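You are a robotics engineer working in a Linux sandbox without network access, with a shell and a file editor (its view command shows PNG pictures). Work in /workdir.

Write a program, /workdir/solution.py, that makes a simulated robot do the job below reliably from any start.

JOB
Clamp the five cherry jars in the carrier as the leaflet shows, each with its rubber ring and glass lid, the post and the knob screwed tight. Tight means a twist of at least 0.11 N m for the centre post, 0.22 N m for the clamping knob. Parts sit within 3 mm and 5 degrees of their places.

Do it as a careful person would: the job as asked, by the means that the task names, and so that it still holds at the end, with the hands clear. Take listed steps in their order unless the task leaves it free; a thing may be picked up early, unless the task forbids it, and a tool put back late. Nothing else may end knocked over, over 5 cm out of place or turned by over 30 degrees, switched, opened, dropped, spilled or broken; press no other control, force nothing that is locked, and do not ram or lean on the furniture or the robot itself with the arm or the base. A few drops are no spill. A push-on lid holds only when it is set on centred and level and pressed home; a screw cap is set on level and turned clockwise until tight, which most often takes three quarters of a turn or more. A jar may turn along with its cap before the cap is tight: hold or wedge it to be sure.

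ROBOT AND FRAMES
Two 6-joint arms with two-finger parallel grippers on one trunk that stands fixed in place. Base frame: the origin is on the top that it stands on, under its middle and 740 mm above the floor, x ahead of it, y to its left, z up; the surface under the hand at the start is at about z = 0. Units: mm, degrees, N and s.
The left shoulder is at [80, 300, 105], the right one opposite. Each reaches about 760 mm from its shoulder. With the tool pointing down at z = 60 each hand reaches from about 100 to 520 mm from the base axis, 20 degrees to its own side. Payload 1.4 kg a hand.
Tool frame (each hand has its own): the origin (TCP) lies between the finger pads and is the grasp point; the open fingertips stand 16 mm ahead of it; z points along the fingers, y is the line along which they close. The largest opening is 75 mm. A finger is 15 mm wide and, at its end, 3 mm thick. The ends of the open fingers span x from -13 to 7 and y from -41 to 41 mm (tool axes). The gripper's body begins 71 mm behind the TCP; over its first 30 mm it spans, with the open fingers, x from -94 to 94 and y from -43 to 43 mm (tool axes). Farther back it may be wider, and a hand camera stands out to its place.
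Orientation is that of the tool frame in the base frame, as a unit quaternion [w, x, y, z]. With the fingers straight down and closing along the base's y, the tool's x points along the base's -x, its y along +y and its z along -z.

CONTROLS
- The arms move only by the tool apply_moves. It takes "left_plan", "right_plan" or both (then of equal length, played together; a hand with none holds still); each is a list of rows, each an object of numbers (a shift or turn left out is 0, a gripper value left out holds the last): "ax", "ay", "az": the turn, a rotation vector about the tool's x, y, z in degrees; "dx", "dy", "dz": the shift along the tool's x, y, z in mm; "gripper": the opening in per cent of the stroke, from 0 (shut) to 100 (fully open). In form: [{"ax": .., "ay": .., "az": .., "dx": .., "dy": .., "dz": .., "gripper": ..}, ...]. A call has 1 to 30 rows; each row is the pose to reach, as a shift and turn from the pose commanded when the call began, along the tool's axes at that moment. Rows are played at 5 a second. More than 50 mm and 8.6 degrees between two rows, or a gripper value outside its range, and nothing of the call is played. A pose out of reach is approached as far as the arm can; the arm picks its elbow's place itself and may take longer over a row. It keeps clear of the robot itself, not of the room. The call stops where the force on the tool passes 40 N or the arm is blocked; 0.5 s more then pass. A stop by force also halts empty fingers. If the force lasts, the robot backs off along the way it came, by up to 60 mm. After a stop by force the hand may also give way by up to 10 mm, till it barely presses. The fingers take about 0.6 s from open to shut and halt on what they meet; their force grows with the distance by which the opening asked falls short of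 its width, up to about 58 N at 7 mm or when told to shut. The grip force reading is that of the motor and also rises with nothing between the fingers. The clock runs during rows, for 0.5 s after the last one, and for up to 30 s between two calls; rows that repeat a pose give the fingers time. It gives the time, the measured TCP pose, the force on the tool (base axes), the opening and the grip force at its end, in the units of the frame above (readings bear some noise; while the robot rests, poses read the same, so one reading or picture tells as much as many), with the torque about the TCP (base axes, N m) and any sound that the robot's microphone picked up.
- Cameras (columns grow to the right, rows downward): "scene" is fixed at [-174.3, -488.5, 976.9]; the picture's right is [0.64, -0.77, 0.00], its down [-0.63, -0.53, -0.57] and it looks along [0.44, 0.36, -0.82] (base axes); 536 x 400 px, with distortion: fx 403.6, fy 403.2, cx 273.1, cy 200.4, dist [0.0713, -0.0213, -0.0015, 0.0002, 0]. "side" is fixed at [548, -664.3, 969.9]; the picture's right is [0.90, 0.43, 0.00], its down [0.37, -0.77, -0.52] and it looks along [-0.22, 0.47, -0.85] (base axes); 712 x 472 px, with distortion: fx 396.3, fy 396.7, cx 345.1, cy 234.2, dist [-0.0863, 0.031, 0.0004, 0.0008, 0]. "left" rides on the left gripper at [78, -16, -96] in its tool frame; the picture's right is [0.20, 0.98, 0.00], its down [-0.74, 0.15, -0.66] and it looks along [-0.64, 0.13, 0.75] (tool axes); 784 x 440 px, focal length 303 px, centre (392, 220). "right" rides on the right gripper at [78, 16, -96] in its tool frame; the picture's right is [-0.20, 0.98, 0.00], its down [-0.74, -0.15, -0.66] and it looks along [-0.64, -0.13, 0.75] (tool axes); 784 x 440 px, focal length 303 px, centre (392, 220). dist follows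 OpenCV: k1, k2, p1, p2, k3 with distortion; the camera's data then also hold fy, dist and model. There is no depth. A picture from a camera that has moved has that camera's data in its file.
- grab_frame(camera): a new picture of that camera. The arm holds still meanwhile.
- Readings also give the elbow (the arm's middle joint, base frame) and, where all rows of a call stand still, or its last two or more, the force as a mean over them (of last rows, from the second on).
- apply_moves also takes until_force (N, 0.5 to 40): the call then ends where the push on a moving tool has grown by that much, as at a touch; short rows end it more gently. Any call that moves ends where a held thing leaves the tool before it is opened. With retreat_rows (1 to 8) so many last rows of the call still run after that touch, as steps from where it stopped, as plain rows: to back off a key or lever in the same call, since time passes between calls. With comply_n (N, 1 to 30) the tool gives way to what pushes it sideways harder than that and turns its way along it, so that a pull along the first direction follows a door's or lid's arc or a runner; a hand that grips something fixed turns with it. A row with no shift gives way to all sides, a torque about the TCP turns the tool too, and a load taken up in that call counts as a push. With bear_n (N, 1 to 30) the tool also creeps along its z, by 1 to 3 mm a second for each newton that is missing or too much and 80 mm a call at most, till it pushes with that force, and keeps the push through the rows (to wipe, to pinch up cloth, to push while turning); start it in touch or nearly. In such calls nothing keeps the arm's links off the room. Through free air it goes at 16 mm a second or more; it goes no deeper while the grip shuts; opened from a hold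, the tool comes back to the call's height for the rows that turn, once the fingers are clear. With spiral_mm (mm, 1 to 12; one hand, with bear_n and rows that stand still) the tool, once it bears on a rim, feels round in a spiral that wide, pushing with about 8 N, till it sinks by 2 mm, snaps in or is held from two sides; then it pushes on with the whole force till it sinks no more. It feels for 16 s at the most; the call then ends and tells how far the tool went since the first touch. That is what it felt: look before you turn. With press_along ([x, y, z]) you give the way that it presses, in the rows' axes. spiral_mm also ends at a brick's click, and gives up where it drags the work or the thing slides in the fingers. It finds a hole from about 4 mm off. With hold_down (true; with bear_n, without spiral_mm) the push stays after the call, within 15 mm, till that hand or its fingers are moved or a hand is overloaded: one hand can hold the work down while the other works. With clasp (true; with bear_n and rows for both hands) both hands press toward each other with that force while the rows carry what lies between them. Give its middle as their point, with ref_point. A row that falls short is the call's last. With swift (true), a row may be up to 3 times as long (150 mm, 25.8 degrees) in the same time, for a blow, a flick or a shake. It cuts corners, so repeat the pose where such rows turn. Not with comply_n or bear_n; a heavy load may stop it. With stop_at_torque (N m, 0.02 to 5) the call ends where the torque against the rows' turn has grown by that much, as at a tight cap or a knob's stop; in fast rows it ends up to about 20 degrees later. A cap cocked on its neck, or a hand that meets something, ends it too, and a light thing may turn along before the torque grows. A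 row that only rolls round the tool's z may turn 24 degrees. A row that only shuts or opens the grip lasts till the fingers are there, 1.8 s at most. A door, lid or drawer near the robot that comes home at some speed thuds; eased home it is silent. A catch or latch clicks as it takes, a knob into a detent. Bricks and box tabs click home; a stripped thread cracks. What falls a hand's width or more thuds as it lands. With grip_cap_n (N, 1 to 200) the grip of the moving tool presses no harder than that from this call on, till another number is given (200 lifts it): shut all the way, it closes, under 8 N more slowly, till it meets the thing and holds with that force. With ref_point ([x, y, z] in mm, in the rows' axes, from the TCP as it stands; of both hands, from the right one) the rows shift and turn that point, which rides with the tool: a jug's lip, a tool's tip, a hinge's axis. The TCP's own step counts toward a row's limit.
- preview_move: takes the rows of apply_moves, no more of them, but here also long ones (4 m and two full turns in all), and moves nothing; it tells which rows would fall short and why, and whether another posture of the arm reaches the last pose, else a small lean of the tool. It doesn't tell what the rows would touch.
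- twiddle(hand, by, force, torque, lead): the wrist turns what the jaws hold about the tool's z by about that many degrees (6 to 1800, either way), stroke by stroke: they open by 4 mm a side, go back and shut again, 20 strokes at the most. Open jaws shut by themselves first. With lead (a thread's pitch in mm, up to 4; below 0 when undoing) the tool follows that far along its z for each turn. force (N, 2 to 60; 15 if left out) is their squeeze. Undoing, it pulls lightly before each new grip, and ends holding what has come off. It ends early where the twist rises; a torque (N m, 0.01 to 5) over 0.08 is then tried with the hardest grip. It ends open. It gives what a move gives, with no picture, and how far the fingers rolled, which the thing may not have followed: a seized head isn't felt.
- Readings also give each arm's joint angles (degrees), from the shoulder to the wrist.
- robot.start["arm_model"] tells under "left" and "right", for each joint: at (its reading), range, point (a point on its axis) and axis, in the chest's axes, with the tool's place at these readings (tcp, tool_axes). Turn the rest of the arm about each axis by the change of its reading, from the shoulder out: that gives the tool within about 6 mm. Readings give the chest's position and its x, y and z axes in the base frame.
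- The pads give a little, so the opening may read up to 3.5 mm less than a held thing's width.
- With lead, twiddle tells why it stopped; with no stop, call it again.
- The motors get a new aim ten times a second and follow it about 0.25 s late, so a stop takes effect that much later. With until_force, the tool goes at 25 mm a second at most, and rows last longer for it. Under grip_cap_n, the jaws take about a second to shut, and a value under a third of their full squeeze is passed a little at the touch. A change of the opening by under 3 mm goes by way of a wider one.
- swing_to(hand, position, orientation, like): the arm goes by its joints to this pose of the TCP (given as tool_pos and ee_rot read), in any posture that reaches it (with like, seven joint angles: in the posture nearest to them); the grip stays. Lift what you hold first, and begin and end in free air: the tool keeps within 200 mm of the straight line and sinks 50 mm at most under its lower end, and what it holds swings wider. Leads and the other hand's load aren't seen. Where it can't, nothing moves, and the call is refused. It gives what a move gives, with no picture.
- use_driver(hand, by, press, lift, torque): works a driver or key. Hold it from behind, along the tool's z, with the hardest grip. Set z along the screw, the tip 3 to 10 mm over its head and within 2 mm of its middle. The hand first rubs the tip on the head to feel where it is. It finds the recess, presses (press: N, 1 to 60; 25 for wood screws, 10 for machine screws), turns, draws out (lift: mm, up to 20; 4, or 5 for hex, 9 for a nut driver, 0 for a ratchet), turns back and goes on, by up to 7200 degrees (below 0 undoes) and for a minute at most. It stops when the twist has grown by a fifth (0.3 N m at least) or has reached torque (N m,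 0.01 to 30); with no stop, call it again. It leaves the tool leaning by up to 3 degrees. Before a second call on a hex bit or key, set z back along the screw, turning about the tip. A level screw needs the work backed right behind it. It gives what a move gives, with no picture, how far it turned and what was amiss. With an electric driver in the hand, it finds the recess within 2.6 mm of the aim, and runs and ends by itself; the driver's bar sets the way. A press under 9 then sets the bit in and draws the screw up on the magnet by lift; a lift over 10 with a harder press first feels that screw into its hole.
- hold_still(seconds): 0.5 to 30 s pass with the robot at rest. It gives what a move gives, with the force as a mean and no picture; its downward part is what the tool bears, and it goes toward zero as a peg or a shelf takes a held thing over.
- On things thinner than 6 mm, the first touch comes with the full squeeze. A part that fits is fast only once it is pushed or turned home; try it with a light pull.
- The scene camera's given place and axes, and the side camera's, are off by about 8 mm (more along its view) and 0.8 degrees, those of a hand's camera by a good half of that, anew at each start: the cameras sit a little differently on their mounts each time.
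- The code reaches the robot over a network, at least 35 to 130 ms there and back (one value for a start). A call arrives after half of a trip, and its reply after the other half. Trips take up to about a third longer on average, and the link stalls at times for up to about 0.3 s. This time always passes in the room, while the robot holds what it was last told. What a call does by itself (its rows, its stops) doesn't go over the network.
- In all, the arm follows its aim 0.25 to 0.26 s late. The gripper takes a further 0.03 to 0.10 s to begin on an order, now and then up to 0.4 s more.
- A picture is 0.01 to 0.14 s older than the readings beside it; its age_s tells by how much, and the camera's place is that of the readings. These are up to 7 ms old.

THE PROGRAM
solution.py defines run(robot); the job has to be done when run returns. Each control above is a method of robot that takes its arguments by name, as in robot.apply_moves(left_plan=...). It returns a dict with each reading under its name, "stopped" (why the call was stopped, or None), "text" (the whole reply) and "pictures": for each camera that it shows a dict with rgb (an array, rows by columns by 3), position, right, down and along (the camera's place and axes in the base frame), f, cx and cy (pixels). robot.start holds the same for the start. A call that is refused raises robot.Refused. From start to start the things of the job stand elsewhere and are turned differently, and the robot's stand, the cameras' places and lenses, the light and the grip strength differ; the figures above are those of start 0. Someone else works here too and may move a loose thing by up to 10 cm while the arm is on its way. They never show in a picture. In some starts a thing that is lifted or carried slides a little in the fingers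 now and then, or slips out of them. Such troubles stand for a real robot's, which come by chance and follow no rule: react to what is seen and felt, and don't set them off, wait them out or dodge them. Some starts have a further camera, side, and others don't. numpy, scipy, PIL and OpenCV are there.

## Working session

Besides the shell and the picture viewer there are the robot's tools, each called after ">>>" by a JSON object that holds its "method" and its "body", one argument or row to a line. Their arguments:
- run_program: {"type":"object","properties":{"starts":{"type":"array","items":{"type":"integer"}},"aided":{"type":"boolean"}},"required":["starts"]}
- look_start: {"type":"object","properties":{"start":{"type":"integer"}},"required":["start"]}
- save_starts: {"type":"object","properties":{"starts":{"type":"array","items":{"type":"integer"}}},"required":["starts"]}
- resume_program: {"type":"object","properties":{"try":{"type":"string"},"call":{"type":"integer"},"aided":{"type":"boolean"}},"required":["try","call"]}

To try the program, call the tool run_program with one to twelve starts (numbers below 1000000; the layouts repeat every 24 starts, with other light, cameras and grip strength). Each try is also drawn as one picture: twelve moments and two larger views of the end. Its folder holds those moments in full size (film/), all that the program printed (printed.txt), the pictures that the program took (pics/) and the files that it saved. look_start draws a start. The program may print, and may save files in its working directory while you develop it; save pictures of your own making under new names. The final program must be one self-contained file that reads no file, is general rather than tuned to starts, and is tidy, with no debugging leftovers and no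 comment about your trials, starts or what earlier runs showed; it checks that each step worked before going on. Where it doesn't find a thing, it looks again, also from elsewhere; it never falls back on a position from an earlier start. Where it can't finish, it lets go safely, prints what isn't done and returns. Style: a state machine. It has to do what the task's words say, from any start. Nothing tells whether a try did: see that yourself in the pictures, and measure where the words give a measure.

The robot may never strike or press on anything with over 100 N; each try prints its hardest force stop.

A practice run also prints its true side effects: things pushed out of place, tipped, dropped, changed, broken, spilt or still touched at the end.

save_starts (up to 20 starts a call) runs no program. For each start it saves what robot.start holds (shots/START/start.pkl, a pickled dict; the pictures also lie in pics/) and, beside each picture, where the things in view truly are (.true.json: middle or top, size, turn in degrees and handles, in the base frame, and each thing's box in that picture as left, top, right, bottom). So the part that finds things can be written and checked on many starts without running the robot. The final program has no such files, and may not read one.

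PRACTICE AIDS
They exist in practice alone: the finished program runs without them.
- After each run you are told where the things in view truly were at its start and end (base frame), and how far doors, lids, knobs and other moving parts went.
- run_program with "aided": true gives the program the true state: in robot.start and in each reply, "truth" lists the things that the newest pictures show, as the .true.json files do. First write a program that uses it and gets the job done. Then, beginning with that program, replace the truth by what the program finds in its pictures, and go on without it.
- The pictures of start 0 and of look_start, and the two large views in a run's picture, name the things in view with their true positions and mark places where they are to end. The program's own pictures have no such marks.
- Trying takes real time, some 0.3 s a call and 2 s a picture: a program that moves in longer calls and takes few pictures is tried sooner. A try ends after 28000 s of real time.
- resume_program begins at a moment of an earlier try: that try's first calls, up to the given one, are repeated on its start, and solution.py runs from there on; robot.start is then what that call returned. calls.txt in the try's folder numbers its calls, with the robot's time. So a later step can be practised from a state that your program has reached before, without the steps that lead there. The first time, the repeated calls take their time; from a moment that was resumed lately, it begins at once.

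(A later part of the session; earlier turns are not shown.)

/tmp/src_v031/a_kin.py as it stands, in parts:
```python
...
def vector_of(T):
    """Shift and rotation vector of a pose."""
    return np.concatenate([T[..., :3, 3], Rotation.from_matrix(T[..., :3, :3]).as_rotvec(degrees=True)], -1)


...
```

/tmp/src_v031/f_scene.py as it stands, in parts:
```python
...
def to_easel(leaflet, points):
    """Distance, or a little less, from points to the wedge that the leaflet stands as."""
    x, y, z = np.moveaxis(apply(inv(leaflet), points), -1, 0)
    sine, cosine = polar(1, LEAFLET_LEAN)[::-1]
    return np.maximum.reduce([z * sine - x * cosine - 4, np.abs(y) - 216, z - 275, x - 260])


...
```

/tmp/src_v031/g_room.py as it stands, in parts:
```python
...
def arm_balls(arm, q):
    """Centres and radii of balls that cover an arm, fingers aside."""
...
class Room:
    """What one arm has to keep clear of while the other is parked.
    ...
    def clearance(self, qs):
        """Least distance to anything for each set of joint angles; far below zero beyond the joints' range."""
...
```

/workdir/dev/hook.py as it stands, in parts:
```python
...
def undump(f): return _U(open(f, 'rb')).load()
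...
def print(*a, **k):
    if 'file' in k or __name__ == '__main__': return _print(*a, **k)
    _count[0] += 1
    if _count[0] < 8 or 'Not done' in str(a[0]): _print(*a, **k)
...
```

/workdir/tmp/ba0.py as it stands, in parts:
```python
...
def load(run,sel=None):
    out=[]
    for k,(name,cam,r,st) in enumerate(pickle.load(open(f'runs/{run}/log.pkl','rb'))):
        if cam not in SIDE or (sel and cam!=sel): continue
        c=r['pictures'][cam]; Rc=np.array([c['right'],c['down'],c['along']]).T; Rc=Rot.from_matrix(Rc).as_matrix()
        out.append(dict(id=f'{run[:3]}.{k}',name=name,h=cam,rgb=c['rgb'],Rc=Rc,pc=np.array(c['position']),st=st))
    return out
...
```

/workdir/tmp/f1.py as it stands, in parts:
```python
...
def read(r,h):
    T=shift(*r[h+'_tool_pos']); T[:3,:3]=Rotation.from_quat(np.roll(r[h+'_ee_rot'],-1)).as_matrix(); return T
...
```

```bash
cd /workdir && (timeout 560 python tmp/p2.py 0 > tmp/p2a.new 2>&1 & timeout 560 python tmp/p2.py 1 > tmp/p2b.new 2>&1; wait); cat tmp/p2a.new tmp/p2b.new | sort -n
```

```text
0 [304 -48] 52s pR0(10) jL0(9) jL0(9) jL16(6) jL0(6) jL52>(3) jR0(9) rL8(8) rL0>(5) rR0(9) rL0(9) rL8(8) rL8(8) lR0(9) lR8(9) lR10(7) lR10(7) lR38(3) sR8(9) wR8(9) kR8(8)
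1 [243 159] 42s pR24(7) jL0(9) jL0(9) jL0(8) jL8(8) jL38>(4) jL0(9) rL0(9) rL0(9) rL0(9) rL0(9) rL8(8) lL0(8) lL0(9) lR10(8) lR24(6) lR10>(5) lL0(9) sR24(6) wL8(9) kL16(8)
2 [256 -144] 41s pR10(8) jR8(9) jR10(8) jR16(6) jL0(6) jL10(6) rR24(6) rL16(7) rL24(6) rL24>(4) rR0(9) rL24(6) lR8(9) lR0(9) lR8(9) lR8(8) lR38(3) sR16(8) wR20(3) kR16(8)
3 [200 -98] 48s pR0(10) jR0(9) jL0(9) jR10(8) jL0(9) jL24(5) rR0(9) rL8(8) rR10(7) rL0(9) rL8(8) lR0(9) lR0(9) lR0(9) lR0(9) lR31(4) sR8(9) wR8(8) kR16(8)
4 [327 -0] 45s pR16(8) jL8(8) jL0(8) jR0(9) jL0(9) jL0(8) rL0(7) rL8(8) rL0(7) rL8(8) rL8(8) lR16(8) lL0(8) lR10(8) lR8(8) lR0(8) sR24(6) wR16(8) kR16(7)
5 [323 -58] 60s pR0(9) jL0(9) jR0(9) jR20(6) jL0(7) jL0(5) rL8(8) rR16(7) rL0(9) rL8(8) rL24>(4) rR0(8) lR8(9) lR8(8) lR0(9) lR0(9) lR0(8) sR8(8) wR10(8) kR16(8)
6 [256 272] 41s pR45(4) jL20(5) jL0(9) jL0(9) jL10(8) jL45>(4) jL0(9) rL0(8) rL0(8) rL8(8) rL10(6) rL31>(4) rL0(9) lL0(8) lL0(9) lL0(8) lL16(7) lL16(7) sL24(7) wL16(8) kL8(8)
7 [308 21] 40s pR8(9) jL0(9) jL10(8) jL8(8) jL31(5) jL52>(1) jL0(8) rL8(8) rL0(8) rL8(8) rL8(8) rL8(8) lL8(8) lR16(7) lR0(8) lR0(8) lR0(7) sR16(8) wL16(8) kR16(8)
8 [327 151] 42s pR20(7) jL0(9) jL0(9) jL0(9) jL10(7) jL38>(4) jL0(9) rL0(9) rL0(9) rL8(8) rL8(8) rL10(6) lL0(9) lL8(9) lL8(8) lR0>(5) lL0(9) lR10(6) sR31(5) wL16(8) kL16(8)
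9 [328 50] 44s pR0(9) jL0(9) jL0(9) jL0(8) jL8(9) jL0(8) rL0(9) rL0(9) rL0(8) rL0(8) rL0(8) lR0(8) lL8(8) lR10(8) lR8(7) lR24(6) sR16(8) wR16(8) kR16(7)
10 [328 -151] 52s pR10(7) jR0(9) jR0(9) jL8>(5) jR0(9) jL10(6) jL10(5) rR0(8) rL16(7) rR10(6) rL16>(5) rR0(9) rL16(7) lR0(9) lR0(9) lR0(9) lR0(9) lR8(7) sR8(9) wR8(9) kR8(9)
11 [267 31] 50s pR0(10) jL0(9) jR8(8) jL8(9) jL0(9) jL0(7) rL0(9) rL0(8) rL0(9) rL0(8) rL0(8) lR8(8) lR8(8) lR16(8) lR0(8) lL24(2) sR16(8) wR16(8) kR16(8)
12 [210 -67] 41s pR16(8) jL0(9) jL8(9) jL0(6) jL16(8) jL8(7) rL8(8) rL0(6) rL8(8) rL8(8) rL10(5) lR0(9) lR0(9) lR8(9) lR0(9) lR0(8) sR8(9) wR8(9) kR8(9)
13 [259 -276] 54s pR38(5) jR10(7) jR0(9) jR0(9) jL0>(5) jR0(9) jL38>(4) jR0(9) rR0(9) rR8(8) rR0(9) rR16(6) rL0>(4) rR10(8) lR0(8) lR0(9) lR0(9) lR0(9) lR0(9) sR16(8) wR8(9) kR8(8)
14 [275 -306] 42s pR52(3) jR0(9) jR0(9) jR10(8) jR16(7) jR52>(2) jR0(8) rR8(8) rR8(8) rR16(7) rR24(6) rL16>(4) rR0(9) lR8(8) lR0(8) lR8(9) lR8(9) lR10(6) sR24(7) wR8(8) kR16(8)
15 [327 -50] 52s pR10(9) jR0(9) jL0(9) jL10(6) jL16(8) jL8>(4) jR0(9) rL16(7) rR8(7) rL8(7) rL16(7) rL24>(4) rR0(9) lR0(9) lR8(9) lR8(8) lR0(8) lR10(7) sR8(9) wR10(9) kR8(9)
16 [327 50] 48s pR10(8) jL0(9) jL0(9) jL0(9) jL0(9) jL0(8) rL0(9) rL0(9) rL0(9) rL8(8) rL0(8) lL0(9) lL8(9) lR16(7) lR8(7) lR20(5) sR16(7) wR16(7) kL8(8)
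17 [327 51] 49s pR0(9) jL0(9) jL0(9) jL0(9) jL8(8) jL38>(4) jL0(9) rL0(8) rL0(9) rL8(8) rL0(8) rL0(8) lL8(8) lR8(8) lR10(8) lR16(6) lL24(5) sR16(8) wR28(4) kR16(7)
18 [174 -129] 44s pR10(9) jR16(8) jR0(9) jL0(9) jL0(7) jL45>(3) jR0(9) rR16(7) rR16(6) rL0(9) rL16(7) rL8(8) lR0(9) lR0(9) lR0(9) lR0(9) lR0(8) sR8(9) wR8(9) kR8(9)
19 [327 150] 38s pR20(7) jL0(9) jL0(9) jL0(9) jL0(9) jL20(5) rL0(9) rL0(9) rL0(9) rL0(9) rL8(7) lL0(9) lL0(9) lL10(7) lR0>(5) lL0(9) lR24(6) sR31(5) wL24(6) kL8(8)
20 [260 135] 45s pR16(8) jL0(9) jL0(9) jL0(9) jL10(8) jL45>(3) jL0(9) rL0(9) rL0(9) rL0(9) rL0(9) rL16(7) lL0(9) lL10(8) lR10(8) lL8(6) lR38>(3) lL0(9) sR24(7) wL8(9) kL8(9)
21 [297 52] 44s pR10(8) jL0(9) jL0(9) jL0(9) jL0(8) jL31>(4) jL0(9) rL0(9) rL0(9) rL0(9) rL0(8) rL0(8) lR10(8) lR0(8) lR16(7) lR8(7) lR20(5) sR16(8) wR16(8) kL16(7)
22 [235 26] 44s pR0(10) jL0(9) jL0(9) jL0(8) jL0(9) jL10(5) rL0(9) rL0(9) rL0(9) rL0(9) rL0(7) lL0(9) lR0(9) lL8(9) lR0(9) lR24(5) sR16(8) wL10(7) kR16(8)
```

```bash
cd /workdir && grep -n -E "TROUBLE" runs/031_start207/trace.txt; cat tmp/u5.py; grep -n -B16 -A6 "does not get to" runs/031_start207/trace.txt | cut -c1-170 | head -60
```

```text
373:TROUBLE the hand does not get to the ring
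466:TROUBLE stopped in row 10 (left hand): the held thing left the tool; the commanded pose is now the measured one
exec(open('dev/load.py').read())
run=sys.argv[1]; lo,hi=map(int,sys.argv[2].split('-'))
log=pickle.load(open(f'runs/{run}/log.pkl','rb'))
def rd(o,h):
    T=shift(*o[h+'_tool_pos']); T[:3,:3]=Rotation.from_quat(np.roll(o[h+'_ee_rot'],-1)).as_matrix(); return T
prev=None
for n,k,kw,o in log:
    if k!='apply_moves': continue
    h='left' if 'left_plan' in kw else 'right'
    if lo<=n<=hi:
        want=rd(prev,h)@pose_of([kw[h+'_plan'][-1][a] for a in ROW_KEYS])
        print(n,h,len(kw[h+'_plan']),'t',o['time'],'at',fmt(o[h+'_tool_pos']),'err',fmt(difference(rd(o,h),want)),'q',fmt(inverse(h,rd(o,h))),'qwant',fmt(inverse(h,want)),fmt(o[h+'_joint angles']),o['text'].split('\n')[0][:100])
    prev=o
357-  335 4r rel[0.7 1.3 7.4] tilt 8.3 yaw -1 F[0 -1 -0] Tz 0.00 gap 4.5/13  
358-335 RELEASE ring  t=651 cpu=126
359-  336 2r rel[1.5 1.5 7.2] tilt 8.6 yaw -1 F[0 -0 0] Tz 0.01 gap 15.5/0  
360-  337 5r rel[-0.0 0.0 0.0] tilt 0.0 yaw -1 F[-2 2 -2] Tz 0.00 gap 15.5/0  
361-337 CHECK ring  t=654 cpu=126
362-  338 LOOK seen rel[-0.1 0.5 -0.3] tilt 0.1 yaw -0 clJJwrJJlskP 
363-OFFSET True [0.5 -0.3 0.1 0.4] [269 -92 76]y-145t0
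364-338 CHOOSE   t=654 cpu=127
365-  339 26r rel[-65.3 -0.9 -74.5] tilt 0.0 yaw 144 F[-0 0 -1] Tz 0.06 gap 15.5/0  
366-339 APPROACH ring right at [508 -33 16] pitch 8 -> [346 -113 75] t=662 cpu=129
367-  340 15r hand[25.7 -74.3 81.9 2.0 -4.5 0.6] F[-5 -2 -2] Tz 0.05 gap 19.7/0  
368-  341 LOOK UNSEEN hand[23.8 -74.4 80.9 2.0 -4.7 0.6] lwlss 
369-  342 5r hand[18.0 10.6 31.6 2.5 -3.8 -0.2] F[-6 -3 -3] Tz 0.02 gap 19.7/0  
370-  343 LOOK seen hand[18.1 12.7 31.4 2.8 -4.1 -0.1] rwrls 
371-343 GRASP ring  t=668 cpu=130
372-  344 7r hand[-21.2 -11.9 9.1 -2.9 4.8 -0.0] F[4 3 0] Tz 0.04 gap 19.7/0  
373:TROUBLE the hand does not get to the ring
374-344 RECOVER ring  t=671 cpu=130
375-  345 2r rel[-25.6 179.4 -58.4] tilt 0.1 yaw -111 F[4 2 0] Tz 0.01 gap 29.7/0  
376-  346 16r rel[-25.6 179.4 -58.4] tilt 0.1 yaw -111 F[3 2 -0] Tz -0.03 gap 29.7/0  
377-  347 LOOK seen rel[-25.7 179.2 -58.3] tilt 0.1 yaw -111 rJs 
378-347 CHOOSE   t=676 cpu=131
379-347 APPROACH ring right at [508 -33 16] pitch 16 -> [346 -113 74] t=676 cpu=133
```

```bash
cd /workdir && timeout 100 python tmp/u5.py 031_start207 339-352 | cut -c1-260; cat > tmp/v2.py <<'E'
exec(open('dev/load.py').read())
job,n,name=undump('runs/031_start207/ck0343_grasp.pkl'); sc=job.scene; arm=job.arm
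print(vector_of(sc.leaflet), arm.q)
c,r=arm_balls(arm,arm.q); print(np.c_[c,r,to_easel(sc.leaflet,c)-r].round())
print(Room(sc,arm).clearance(arm.q))
E
timeout 100 python tmp/v2.py; ls runs/031_start207 | grep -v -E "^ck|^look"; python dev/show.py 031_start207 341,343,347,349 0.6
```

```text
339 left 26 t 662.5 at [263.1 503.8 320.2] err [0.0 0.7 3.3 0.2 0.2 0.3] q [44.7 -14.4 78.6 70.8 -0.7 -0.2] qwant [45.0 -15.0 80.0 70.0 -0.0 0.0] [-44.8 -14.4 0.0 78.6 70.8 90.6 0.1] time: 662.5
340 right 15 t 666.2 at [515.2 -117.5 119.8] err [6.9 -1.5 0.3 0.4 -1.4 0.4] q [19.1 46.8 39.6 80.6 5.6 65.4] qwant [19.5 46.8 39.4 82.3 5.7 66.2] [19.1 46.8 0.0 39.6 80.7 95.6 65.4] time: 666.2
342 right 5 t 668.3 at [506.8 -29.7 70.8] err [17.1 10.6 2.0 2.6 -4.0 -0.2] q [28.5 56.4 33.4 78.9 6.1 75.7] qwant [28.4 56.3 33.4 83.7 6.4 75.4] [28.5 56.4 0.0 33.4 78.9 96.1 75.7] time: 668.3
344 right 7 t 671.0 at [467.0 -53.4 44.1] err [-21.8 -11.1 -3.3 -2.8 4.7 -0.1] q [28.5 53.4 44.4 81.4 6.8 75.7] qwant [28.3 54.1 42.6 77.1 6.5 75.4] [28.5 53.4 0.0 44.5 81.3 96.8 75.7] time: 671.0
345 right 2 t 672.0 at [465.4 -53.9 43.3] err [-1.6 -0.5 -0.8 -0.1 0.3 -0.1] q [28.5 53.2 44.9 81.4 6.8 75.8] qwant [28.5 53.4 44.4 81.4 6.8 75.7] [28.5 53.2 0.0 45.0 81.3 96.8 75.7] time: 672.0
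346 right 16 t 675.8 at [474.2 -45.3 89.8] err [10.1 7.6 0.9 1.8 -2.2 -0.1] q [36.2 49.1 42.5 82.6 27.9 82.7] qwant [36.3 48.8 43.3 85.1 28.1 82.6] [36.2 49.1 0.0 42.6 82.5 117.9 82.5] time: 675.8
349 right 6 t 680.8 at [474.7 -53.7 78.7] err [-11.4 -10.2 0.5 -2.4 2.4 -0.2] q [31.0 49.3 43.8 80.1 14.8 70.3] qwant [31.0 49.6 43.6 76.7 14.0 70.2] [31.0 49.2 0.0 43.9 80.0 104.8 70.3] time: 680.8
351 right 7 t 683.4 at [488.7 -44.1 46.4] err [-0.3 -0.3 -1.1 -0.1 0.3 -0.1] q [30.8 48.9 52.1 68.9 13.8 70.4] qwant [30.8 48.6 52.5 68.5 13.9 70.3] [30.8 48.9 0.0 52.1 68.9 103.8 70.3] time: 683.4
[564. -76.   0.   0.   0.   0.] [28.45 56.36 33.44 78.92  6.08 75.67]
[[ 523. -111.  157.   15.   95.]
 [ 545.  -89.  160.   15.   76.]
 [ 568.  -66.  163.   15.   58.]
 [ 507.  -94.  154.   15.  106.]
 [ 530.  -72.  157.   15.   88.]
 [ 553.  -50.  159.   15.   69.]
 [ 491.  -78.  150.   15.  118.]
 [ 514.  -56.  153.   15.  100.]
 [ 537.  -33.  156.   15.   81.]
 [ 476.  -61.  147.   15.  130.]
 [ 498.  -39.  149.   15.  112.]
 [ 521.  -17.  152.   15.   93.]
 [ 518.  -63.  180.   36.   89.]
 [ 513.  -61.  208.   36.  107.]
 [ 509.  -60.  234.   36.  123.]
 [ 430.   43.  145.   13.  170.]
 [ 437.   28.  163.   13.  173.]
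 [ 450.   55.  147.   13.  154.]
 [ 457.   41.  165.   13.  157.]
 [ 448.   28.  188.   11.  178.]
 [ 451.   18.  211.   11.  187.]
 [ 511.  -61.  234.   42.  115.]
 [ 288. -182.  248.   52.  307.]
 [ 341. -152.  263.   38.  281.]
 [ 395. -123.  278.   38.  242.]
 [ 449.  -94.  293.   38.  202.]
 [ 503.  -65.  307.   48.  152.]
 [ 191. -234.  175.   42.  365.]
 [ 239. -208.  212.   42.  341.]]
[26.48]
calls.txt
film
film.png
log.pkl
pics
printed.txt
solution.py
trace.txt
['0341', '0343', '0347']
```

```bash
cd /workdir && cat src/b_solids.py src/c_parts.py; sed -n '1,/^class Fit/p' src/d_picture.py
```

```text
# ---------------------------------------------------------------- solids

class Tube:
    """Upright cylinder, with or without a bore."""

    def __init__(self, radius, bottom, top, bore=0., at=(0., 0.), step=2.5):
        self.radius, self.bottom, self.top, self.bore, self.step = radius, bottom, top, bore, step
        self.at = np.array([at[0], at[1], 0.])

    def hit(self, eye, rays):
        """Multiple of each ray at which it meets the solid; inf for a miss."""
        eye = eye - self.at
        down = np.where(np.abs(rays[:, 2]) < 1e-9, 1e-9, rays[:, 2])
        low, high = (self.bottom - eye[2]) / down, (self.top - eye[2]) / down
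        flat = (rays[:, :2] ** 2).sum(1) + 1e-12
        mid = -(rays[:, :2] @ eye[:2]) / flat
        offset = mid ** 2 - eye[:2] @ eye[:2] / flat
        half = np.sqrt(np.maximum(offset + self.radius ** 2 / flat, 0))
        enter = np.maximum(np.minimum(low, high), mid - half)
        leave = np.minimum(np.maximum(low, high), mid + half)
        half = np.sqrt(np.maximum(offset + self.bore ** 2 / flat, 0))
        enter = np.where(np.abs(enter - mid) < half, mid + half, enter)
        return np.where((enter < leave) & (enter > 0), enter, np.inf)

    def edges(self, eye):
        """Points and tangents of the rims and of the sides as seen from eye."""
        points, tangents = [], []
        for radius in (self.radius, self.bore):
            count = max(int(2 * np.pi * radius / self.step), 20) if radius else 0
            x, y = polar(1, np.linspace(1, 361, count, endpoint=False))
            for z in (self.bottom, self.top):
                points.append(np.c_[radius * x, radius * y, np.full(count, z)])
                tangents.append(np.c_[-y, x, 0 * x])
        eye = eye - self.at
        half = np.degrees(np.arccos(min(self.radius / (norm(eye[:2]) + 1e-9), 1)))
        for angle in (bearing(eye) - half, bearing(eye) + half):
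            foot = polar(self.radius, angle)
            side = segment([*foot, self.bottom], [*foot, self.top], self.step)
            points.append(side[0])
            tangents.append(side[1])
        return np.vstack(points) + self.at, np.vstack(tangents)


class Glass(Tube):
    """A cylinder that has edges but hides nothing."""

    def hit(self, eye, rays):
        return np.full(len(rays), np.inf)


class Plain(Tube):
    """A cylinder that is black or behind glass, so that only its silhouette shows."""


class Prism:
    """Upright prism on a convex, anticlockwise polygon."""

    def __init__(self, corners, bottom, top, step=2.5):
        corners = np.array(corners, float)
        sides = np.roll(corners, -1, 0) - corners
        self.normals = np.vstack([np.c_[sides[:, 1], -sides[:, 0], 0 * sides[:, 0]] / norm(sides)[:, None], UP, -UP])
        self.offsets = np.r_[(self.normals[:-2, :2] * corners).sum(1), top, -bottom]
        lines = [segment([*a, z0], [*b, z1], step) for a, side in zip(corners, sides)
                 for b, z0, z1 in ((a + side, bottom, bottom), (a + side, top, top), (a, bottom, top))]
        self.lines = tuple(np.vstack(part) for part in zip(*lines))

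    def hit(self, eye, rays):
        slope = rays @ self.normals.T
        slope = np.where(np.abs(slope) < 1e-9, 1e-9, slope)
        cut = (self.offsets - self.normals @ eye) / slope
        enter, leave = np.where(slope < 0, cut, -np.inf).max(1), np.where(slope > 0, cut, np.inf).min(1)
        return np.where((enter < leave) & (enter > 0), enter, np.inf)

    def edges(self, eye):
        return self.lines


def segment(a, b, step):
    """Evenly spaced points between a and b, and their tangents."""
    a, b = np.array(a, float), np.array(b, float)
    count = max(int(norm(b - a) / step), 1)
    return a + np.outer((np.arange(count) + .5) / count, b - a), np.tile((b - a) / norm(b - a), (count, 1))


def bar(start, end, width, angle=0.):
    """Corners of a rectangle that runs outward in the direction angle."""
    along, across = polar(1, angle), polar(width / 2, angle + 90)
    return [start * along - across, end * along - across, end * along + across, start * along + across]


def first_hit(solids, eye, rays):
    return np.min([solid.hit(eye, rays) for solid in solids], 0)


# ---------------------------------------------------------------- the parts

FIVE = np.arange(5) * 72.
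POCKET_RADIUS, RACK_HEIGHT = 66., 16.
POCKETS = polar(POCKET_RADIUS, FIVE).T

# Each kind's frame is at the middle of its underside.
SOLIDS = {
    "carrier": [Tube(103, 0, 8, step=5), Tube(3.7, 8, 14.2)] + [Tube(32.1, 8, 22, 29, at, 4) for at in POCKETS],
    "jar": [Plain(25.6, 4, 61.2), Plain(19.5, 61.2, 70), Glass(28, 0, 65), Glass(22.2, 65, 72.5)],
    "ring": [Tube(28.5, 0, 3, 23), Prism(bar(26.5, 37.5, 11.7), 0, 3, 1.5)],
    "lid": [Tube(28.4, .7, 13)],
    "star": [Tube(14.05, 4.3, 24, 4.5)] + [Prism(bar(10, POCKET_RADIUS, 13.8, angle), 4.3, 6.7, 5) for angle in FIVE]
            + [Tube(11.8, 1.5, 6.8, 0, at, 3) for at in POCKETS],
    "washer": [Tube(12, 0, 10, 4.1, step=1.5)],
    "knob": [Tube(18.2, 12.7, 24, step=2), Plain(10.7, 0, 12.7, step=2)],
    "stand": [Tube(27.8, 0, 7), Tube(20, 7, 24, 11.7)],
    "post": [Prism(polar(10.5, np.arange(0, 360, 60)).T, 0, 79), Tube(3.65, 79, 123.7, step=2)],
}
# Upright columns (x, y, radius, top) that cover each kind.
COLUMNS = {
    "carrier": [(0, 0, 103, 8), (0, 0, 4, 14.5)] + [(*at, 32.5, 22) for at in POCKETS],
    "jar": [(0, 0, 28, 66), (0, 0, 22.5, 75)],
    "ring": [(0, 0, 28.5, 3), (32, 0, 7.5, 3)],
    "lid": [(0, 0, 28.5, 13)],
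    "star": [(0, 0, 14, 24)] + [(*polar(r, angle), width, 7) for angle in FIVE
                                for r, width in ((24, 7), (36, 7), (48, 7), (66, 11.5))],
    "washer": [(0, 0, 12, 10)],
    "knob": [(0, 0, 18.5, 24)],
    "stand": [(0, 0, 28, 7), (0, 0, 20, 24)],
    "post": [(0, 0, 10.5, 79), (0, 0, 5, 124)],
}
RADIUS = {kind: max(np.hypot(x, y) + radius for x, y, radius, _ in columns) for kind, columns in COLUMNS.items()}
RADIUS["ring"] = 29.
HEIGHT = {kind: max(column[3] for column in columns) for kind, columns in COLUMNS.items()}
COUNT = {kind: 5 if kind in ("jar", "ring", "lid") else 1 for kind in SOLIDS}
# The turn after which a kind looks the same again; 0 for round ones.
PERIOD = dict.fromkeys(SOLIDS, 0) | {"carrier": 72, "ring": 360, "star": 72, "post": 60}
# How much less sharp than usual a kind's outline is, and how much later than its nearness suggests it is measured.
VAGUE = {"jar": 2, "stand": 2, "lid": 1.5, "post": 1.5, "knob": 1.5, "star": 1.3}
TRICKY = {"post": 4, "jar": 2, "stand": 2, "knob": 1.5, "washer": 1.5}


# ---------------------------------------------------------------- pictures and outline fitting

FOCAL, CENTRE, SIZE = 303.2, np.array([391.5, 219.5]), np.array([784, 440])
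LENS = np.array([[FOCAL, 0, CENTRE[0]], [0, FOCAL, CENTRE[1]], [0, 0, 1]])
MIRROR = np.diag([1., -1., 1., 1.])


def project(points):
    return points[..., :2] / np.maximum(points[..., 2:], 1) * FOCAL + CENTRE


def rays_of(pixels):
    return np.c_[(pixels - CENTRE) / FOCAL, np.ones(len(pixels))]


def sample(image, pixels):
    pixels = pixels.astype(np.float32)
    return cv2.remap(image, pixels[..., 0], pixels[..., 1], cv2.INTER_LINEAR)


def blurred(image, sigma):
    return cv2.GaussianBlur(image, (0, 0), sigma)


def ramp(x, zero, one):
    return np.clip((x - zero) / (one - zero), 0, 1)


# How much a pixel looks like each kind, from its log redness, blueness and lightness against the table's.
COLOURS = {
    "ring": lambda red, blue, light: ramp(red, .25, .85) * ramp(blue, -.1, -.28),
    "jar": lambda red, blue, light: ramp(red, .04, .36) * ramp(light, -.15, -.6) * ramp(blue, -.24, -.13),
    "lid": lambda red, blue, light: ramp(red, -.01, -.27) * ramp(blue, .25, .08),
    "star": lambda red, blue, light: ramp(blue, .05, .68),
    "washer": lambda red, blue, light: ramp(blue, -.07, -.48) * ramp(red, .5, .35),
    "knob": lambda red, blue, light: ramp(light, -.5, -1.7) * ramp(np.abs(red), .45, .28) * ramp(blue, .4, .2),
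    "stand": lambda red, blue, light: (ramp(red, .03, .19) * ramp(red, .45, .3)
                                       * ramp(blue, 0, -.1) * ramp(blue, -.45, -.3)),
}


class Picture:
    """A hand camera's picture, with the maps that outlines are matched against."""

    def __init__(self, rgb, table_tint=None):
        self.smooth = blurred(rgb.astype(np.float32), .7)
        log = np.log(self.smooth + 6)
        red, blue, light = log[..., 0] - log[..., 1], log[..., 2] - log[..., 1], log.mean(2)
        bright = light > np.percentile(light, 40)
        self.tint = np.array([np.median(red[bright]), np.median(blue[bright])])
        tint = self.tint if table_tint is None else table_tint.astype(np.float32)
        self.colour = red - tint[0], blue - tint[1], light - np.median(light[bright])
        self.hidden = np.zeros(light.shape, bool)
        root = blurred(np.log(self.smooth + 40), .6)
        gx, gy = cv2.Scharr(root, -1, 1, 0) / 32, cv2.Scharr(root, -1, 0, 1) / 32
        energy = (gx ** 2 + gy ** 2).mean(2)
        floor = 5 * np.percentile(energy, 35) + 3e-5
        self.maps = {("edges", 0): np.dstack([(gx ** 2 - gy ** 2).mean(2), 2 * (gx * gy).mean(2)])
                     / (energy + floor)[..., None]}

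    def map(self, kind, blur=0):
        """Likeness to a kind's colour, or for "edges" the doubled direction of the edges."""
        if (kind, blur) not in self.maps:
            self.maps[kind, blur] = blurred(self.map(kind), blur) if blur else COLOURS[kind](*self.colour)
        return self.maps[kind, blur]

    def shows(self, points):
        """Which points (camera frame) lie in the picture and beside the fingers."""
        pixels = project(points)
        inside = (points[:, 2] > 20) & (np.abs(pixels - CENTRE) < SIZE / 2 - 5).all(1)
        column, row = np.clip(pixels, 0, SIZE - 1).astype(int).T
        return inside & ~self.hidden[row, column]


class Outline:
    """The visible edge points of a kind at pose T in the camera frame; others are (kind, pose) that may hide it."""

    def __init__(self, picture, kind, T, others=()):
        self.picture, self.kind, self.T = picture, kind, T
        solids, eye = SOLIDS[kind], inv(T)[:3, 3]
        edges = [solid.edges(eye) for solid in solids]
        points, tangents = (np.vstack(part) for part in zip(*edges))
        veiled = np.repeat([isinstance(solid, Plain) for solid in solids], [len(edge[0]) for edge in edges])
        index = np.flatnonzero(first_hit(solids, eye, points - eye) > 1 - .6 / norm(points - eye))
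        whole = len(index)
        index = index[picture.shows(apply(T, points[index]))]
        for other, pose in others:
            rays = apply(T, points[index]) @ pose[:3, :3]
            index = index[first_hit(SOLIDS[other], inv(pose)[:3, 3], rays) > 1]
        self.share = len(index) / max(whole, 1)
        pixels = project(apply(T, points[index]))
        along = project(apply(T, points[index] + .1 * tangents[index])) - pixels
        normals = along[:, ::-1] * [1, -1] / (norm(along)[:, None] + 1e-9)
        behind, ahead = (np.isfinite(first_hit(solids, eye, rays_of(pixels + k * normals) @ T[:3, :3]))
                         for k in (-.4, .4))
        normals[ahead & ~behind] *= -1
        keep = (behind != ahead) | ~veiled[index]
        self.points, self.pixels, self.normals = points[index[keep]], pixels[keep], normals[keep]
        self.coloured = (behind != ahead)[keep] & (kind in COLOURS)
        # From close by, the cherries look pale through a jar's thick foot.
        self.colourful = ramp(norm(eye), 210, 300) if kind == "jar" else 1

    def moved(self, steps, every=1):
        """Pixels of the points under each of several small steps (shift and turn in the thing's axes)."""
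        points = self.points[::every]
        return project(apply(self.T, points + steps[:, None, :3] + np.cross(np.radians(steps[:, None, 3:]), points)))

    def edge_support(self, pixels, blur, every):
        normals = self.normals[::every]
        doubled = np.c_[normals[:, 0] ** 2 - normals[:, 1] ** 2, 2 * normals.prod(1)]
        return (sample(self.picture.map("edges", blur), pixels) * doubled).sum(2).mean(1)

    def support(self, pixels, blur, every=1):
        """How well the picture bears out the outline at these pixels: (edge, colour) between 0 and 1."""
        normals, coloured = self.normals[::every], self.coloured[::every]
        edge = self.edge_support(pixels, blur, every)
        if not coloured.any():
            return edge, edge
        likeness, reach = self.picture.map(self.kind, blur), max(blur, 2.) * normals[coloured]
        pixels = pixels[:, coloured]
        return edge, (sample(likeness, pixels - reach) - sample(likeness, pixels + reach)).mean(1)

    def offsets(self, reach):
        """Distance along each normal to the picture's edge, and whether there is one."""
        steps = np.arange(-reach - 2, reach + 2.01, .5)
        line = self.pixels[:, None] + steps[:, None] * self.normals[:, None]
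        along = (self.normals[:, ::-1] * [1, -1])[:, None]
        profile = sum(sample(self.picture.smooth, line + k * along) for k in (-1, 0, 1)) / 3
        slope = norm(profile[:, 2:] - profile[:, :-2])
        before, here, after = slope[:, 2:-4], slope[:, 3:-3], slope[:, 4:-2]
        peak = (here >= before) & (here >= after) & (here > 4)
        merit = np.sqrt(here) * peak * np.exp(-.5 * (steps[4:-4] / reach) ** 2)
        if self.coloured.any():
            likeness = sample(self.picture.map(self.kind), line)
            fall = likeness[:, :-8] - likeness[:, 8:] + likeness[:, 2:-6] - likeness[:, 6:-2]
            merit = np.where(self.coloured[:, None], merit * np.where(fall > .25, fall, 0), merit)
        best = np.arange(len(merit)), merit.argmax(1)
        bend = np.minimum(before[best] - 2 * here[best] + after[best], -1e-6)
        return steps[4:-4][best[1]] + .25 * np.clip((before[best] - after[best]) / bend, -2, 2), merit[best] > 0

    def jacobian(self):
        """Pixels that each point moves along its normal for a small step."""
        depth = apply(self.T, self.points)[:, 2:]
        push = np.c_[self.normals * FOCAL, -((self.pixels - CENTRE) * self.normals).sum(1)] / depth @ self.T[:3, :3]
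        return np.c_[push, np.radians(np.cross(self.points, push))]


def root_of(covariance):
    values, vectors = np.linalg.eigh(covariance)
    return vectors * np.sqrt(np.maximum(values, 0))


def search(outline, root, seed):
    """Coarse to fine sampling for the best step; steps are root @ (standard normal draws).

    Seed 0 starts widely; any other starts narrowly, from the best of many draws.
    """
    rng = np.random.default_rng(seed)
    every = len(outline.points) // 120 + 1
    mean, spread = np.zeros(6), 1.3 * np.eye(6)
    if seed:
        draws = rng.normal(size=(3000, 6)) @ spread
        edge = outline.edge_support(outline.moved(draws @ root.T, every), 1, every)
        mean, spread = draws[edge.argmax()], .08 * spread
    for _ in range(9):
        draws = mean + rng.normal(size=(300, 6)) @ spread.T
        pixels = outline.moved(draws @ root.T, every)
        scatter = np.sqrt(pixels.var(0).mean())
        if scatter < .6:
            break
        blur = int(2 ** np.clip(np.round(np.log2(scatter / 2.5)), 0, 3))
        edge, colour = outline.support(pixels, blur, every)
        elite = draws[np.argsort(.002 * norm(draws) ** 2 - edge - colour * outline.colourful)[:16]]
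        mean = (elite[:4].mean(0) + elite.mean(0)) / 2
        spread = root_of(.8 * np.cov(elite.T) + .12 * spread @ spread.T)
    return root @ mean


class Fit:
```

```bash
cd /workdir && cat src/e_belief.py; timeout 400 python tmp/m1.py 2>&1 | tail -80 | cut -c1-150
```

```text
# ---------------------------------------------------------------- what is believed about arms and things

class Belief:
    """Kalman filter over small errors. Each owner has some slots and takes its corrections itself."""

    def __init__(self):
        self.covariance = np.zeros((0, 0))
        self.owners = []

    def enrol(self, owner, count):
        self.owners.append(owner)
        self.covariance = np.pad(self.covariance, (0, count))
        return np.arange(len(self.covariance) - count, len(self.covariance))

    def dismiss(self, owner):
        self.owners.remove(owner)
        self.covariance = np.delete(np.delete(self.covariance, owner.slots, 0), owner.slots, 1)
        for other in self.owners:
            other.slots = other.slots - len(owner.slots) * (other.slots[0] > owner.slots[0])

    def age(self, slots, keep, noise):
        """Keep so much of the old errors in these slots and add new ones."""
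        self.covariance[slots] *= keep
        self.covariance[:, slots] *= keep
        self.covariance[np.ix_(slots, slots)] += noise

    def spread(self, A):
        return A @ self.covariance @ A.T

    def update(self, A, information, pull):
        cross = self.covariance @ A.T
        gain = cross @ np.linalg.inv(np.eye(len(A)) + information @ A @ cross)
        self.covariance -= gain @ information @ cross.T
        self.covariance = (self.covariance + self.covariance.T) / 2
        correction = gain @ pull
        for owner in self.owners:
            owner.correct(correction[owner.slots])


class Arm:
    """Where a tool truly is, given its motors' readings."""

    # Joint zeros, joint gains, sag under weight, shift and tilt of the base, shift of the tool, and a passing rest.
    ZERO, GAIN, SAG, BASE, TOOL, REST = (slice(6 * i, 6 * i + 6) for i in range(6))
    MEAN = np.array([0, .45, .5, .5, 0, 0, 0, 0, 0, 0, -.3, 0, 0, 0, 0, 0, 0, 0,
                     3, 0, -.5, 0, -.9, 0, 0, 0, 0, 0, 0, 0, 0, 0, 0, 0, 0, 0])
    SIGMA = np.array([.6, .6, .7, 2.2, 2, 2.2, .15, .3, .3, .3, .3, .2, 0, .5, .5, 1, 1.5, 0,
                      12, 8, 2.5, .25, .4, 0, .7, .7, .9, .15, .15, .1, .7, .7, .7, .22, .22, .18])
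    USUAL = np.array([0., 24.7, 75., 80., 0., 0.])

    def __init__(self, belief, hand):
        self.belief, self.hand, self.errors = belief, hand, self.MEAN.astype(float)
        self.slots = belief.enrol(self, len(self.MEAN))
        self.q, self.gap, self.bears, self.held = self.USUAL, 75., 0., None
        self.mount, self.tints, self.barred = nominal_mount(hand), [], np.zeros((0, 6))
        self.usual_levers = self.levers(self.USUAL)
        belief.age(self.slots, 0, np.diag(self.SIGMA ** 2))

    def trust_usual_posture(self):
        """The readings are about right for the TCP's place in the usual posture."""
        read = forward(self.hand, self.USUAL)
        A = (adjoint(shift(*-read[:3, 3])) @ self.jacobian(self.USUAL))[:3]
        self.belief.update(A, np.eye(3) / 2.5 ** 2, (read - self.true_pose(self.USUAL))[:3, 3] / 2.5 ** 2)

    def correct(self, correction):
        self.errors = self.errors + correction

    def axes(self, q):
        """Direction of each joint's axis, a point on it, and the tool's pose."""
        frames = links(self.hand, q)
        directions = [sign * frame[..., :3, axis] for frame, axis, sign
                      in zip(frames, (Z, Y, Y, Y, X, Z), (1, 1, 1, 1, -1, -1))]
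        return np.stack(directions, -2), np.stack([frame[..., :3, 3] for frame in frames[:6]], -2), frames[6]

    def levers(self, q):
        """Lever of the hand's weight about each joint, in units of 300 mm."""
        directions, origins, tool = self.axes(q)
        return np.cross(apply(tool, np.array([[-40., 0., -90.]])) - origins, directions)[..., 2] / 300

    def terms(self, q):
        return np.ones_like(q), np.radians(q - self.USUAL), self.levers(q) - self.usual_levers

    def joint_errors(self, q):
        return sum(term * self.errors[part] for term, part in zip(self.terms(q), (self.ZERO, self.GAIN, self.SAG)))

    def outer_errors(self):
        """Small poses before and after the chain of joints."""
        base, errors = shift(*base_of(self.hand)), self.errors
        return base @ pose_of(errors[self.BASE]) @ inv(base), pose_of(errors[self.TOOL] + errors[self.REST])

    def true_links(self, q):
        before, after = self.outer_errors()
        frames = [before @ frame for frame in links(self.hand, q + self.joint_errors(q))]
        return frames[:6] + [frames[6] @ after]

    def true_pose(self, q):
        return self.true_links(q)[6]

    def joints_for(self, T):
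        """The readings at which the tool truly is at T."""
        before, after = self.outer_errors()
        q = inverse(self.hand, inv(before) @ T @ inv(after))
        return q - self.joint_errors(q - self.errors[self.ZERO])

    @property
    def pose(self):
        return self.true_pose(self.q)

    @property
    def camera(self):
        return self.pose @ self.mount

    def jacobian(self, q=None):
        q = self.q if q is None else q
        directions, origins, tool = self.axes(q)
        turns = np.c_[np.radians(np.cross(origins, directions)), directions].T
        J = np.zeros((6, len(self.belief.covariance)))
        J[:, self.slots] = np.hstack([turns * term for term in self.terms(q)]
                                     + [adjoint(shift(*base_of(self.hand))), adjoint(tool), adjoint(tool)])
        return J

    def bar(self):
        """Keep away from the present posture from now on."""
        self.barred = np.vstack([self.barred, self.q])

    def moved_to(self, q):
        keep = np.exp(-norm(q - self.q) / 20 - .02)
        self.errors[self.REST] *= keep
        self.belief.age(self.slots[self.REST], keep, np.diag((1 - keep ** 2) * self.SIGMA[self.REST] ** 2))
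        self.q = q


class Thing:
    """A part or other object; its pose is kept in the frame of what carries it (None for the table)."""

    def __init__(self, belief, kind, pose, sigma, parent=None):
        self.belief, self.kind = belief, kind
        self.slots = belief.enrol(self, 6)
        self.credit, self.tumbles = 0., 0
        self.seen = self.strayed = self.placed = False
        self.put(pose, sigma, parent)

    def put(self, local, sigma, parent=None, fallen=False):
        """Start afresh at a pose in the parent's frame; sigma is along the parent's axes.

        A fallen thing is one that may lie anyhow and on anything.
        """
        self.local, self.parent, self.fallen = local, parent, fallen
        self.belief.age(self.slots, 0, self.noise(sigma))

    def noise(self, sigma):
        A = np.kron(np.eye(2), self.local[:3, :3].T)
        return A @ np.diag(np.square(sigma)) @ A.T

    def loosen(self, sigma):
        self.belief.age(self.slots, 1, self.noise(sigma))

    def correct(self, correction):
        self.local = self.local @ pose_of(correction)

    @property
    def pose(self):
        return self.local if self.parent is None else self.parent.pose @ self.local

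    @property
    def at(self):
        return self.pose[:3, 3]

    @property
    def lost(self):
        return self.fallen and self.credit < .5

    def jacobian(self):
        J = np.zeros((6, len(self.belief.covariance))) if self.parent is None else self.parent.jacobian()
        J[:, self.slots] += adjoint(self.pose)
        return J
2 SEARCH post  t=0 cpu=2
3 CHOOSE   t=0 cpu=2
3 SEARCH post  t=0 cpu=2
LOCATE post 3 False [305 -49 0] tilt 0 fallen
LOCATE False [305 -49 0]
4 CHOOSE   t=0 cpu=5
4 SEARCH post  t=0 cpu=5
LOCATE post 4 True [310 -51 27] tilt 91 fallen
LOCATE True [310 -51 27]
6 CHOOSE   t=0 cpu=9
7 APPROACH post right at [310 -51 27] pitch 59 -> [304 -48 6] FALLEN tilt 91 t=0 cpu=11
9 GRASP post  t=0 cpu=11
13 CARRY post  t=0 cpu=11
16 SEAT post  t=0 cpu=11
18 RELEASE post  t=0 cpu=11
20 CHECK post  t=0 cpu=11
OFFSET True [0.0 4.7 0.0 0.0] 
20 CHOOSE   t=0 cpu=11
20 STRADDLE post  t=0 cpu=11
23 TIGHTEN post left pitch 0 22..-173 t=0 cpu=12
TROUBLE the post does not get tight
303 RECOVER post  t=0 cpu=13
305 CHOOSE   t=0 cpu=13
305 STRADDLE post  t=0 cpu=13
307 TIGHTEN post left pitch 0 22..-173 t=0 cpu=13
TROUBLE the post does not get tight
587 RECOVER post  t=0 cpu=14
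589 CHOOSE   t=0 cpu=14
589 STRADDLE post  t=0 cpu=14
0 RECOVER ring  t=1032 cpu=16
2 CHOOSE   t=0 cpu=16
2 SEARCH ring  t=0 cpu=16
3 CHOOSE   t=0 cpu=16
3 SEARCH ring  t=0 cpu=16
LOCATE ring 3 True [344 136 61] tilt 79 fallen
LOCATE True [344 136 61]
5 CHOOSE   t=0 cpu=20
6 APPROACH ring left at [344 136 61] pitch 52 -> [270 70 75] FALLEN tilt 79 t=0 cpu=27
8 GRASP ring  t=0 cpu=27
12 CARRY ring  t=0 cpu=27
15 HOOK ring  t=0 cpu=28
18 RELEASE ring  t=0 cpu=28
20 CHECK ring  t=0 cpu=28
OFFSET True [0.0 0.0 0.0 0.1] 
20 CHOOSE   t=0 cpu=28
20 APPROACH ring left at [469 563 16] pitch 16 -> [324 124 74] t=0 cpu=29
22 GRASP ring  t=0 cpu=29
26 CARRY ring  t=0 cpu=29
30 HOOK ring  t=0 cpu=29
33 RELEASE ring  t=0 cpu=29
35 CHECK ring  t=0 cpu=29
OFFSET True [0.0 0.0 0.0 0.3] 
35 CHOOSE   t=0 cpu=29
35 APPROACH lid left at [204 -52 -0] pitch 8 -> [212 181 76] t=0 cpu=33
37 GRASP lid  t=0 cpu=33
41 CARRY lid  t=0 cpu=33
44 SEAT lid  t=0 cpu=34
0 RECOVER star  t=1287 cpu=35
2 CHOOSE   t=0 cpu=35
2 SEARCH star  t=0 cpu=35
3 CHOOSE   t=0 cpu=35
3 SEARCH star  t=0 cpu=35
LOCATE star 3 False [331 -150 0] tilt 0 fallen
LOCATE False [331 -150 0]
4 CHOOSE   t=0 cpu=40
4 SEARCH star  t=0 cpu=40
LOCATE star 4 True [367 -184 12] tilt 10 fallen
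LOCATE True [367 -184 12]
6 CHOOSE   t=0 cpu=50
6 SEARCH star  t=0 cpu=50
8 CHOOSE   t=0 cpu=50
8 SEARCH star  t=0 cpu=50
LOCATE True [331 -150 0]
9 CHOOSE   t=0 cpu=50
9 SEARCH star  t=0 cpu=52
11 CHOOSE   t=0 cpu=52
12 APPROACH star right at [331 -150 0] pitch 0 -> TUMBLE FALLEN tilt 0 t=0 cpu=56
14 GRASP star  t=0 cpu=56
18 TUMBLE star  t=0 cpu=56
23 RECOVER star  t=0 cpu=58
```

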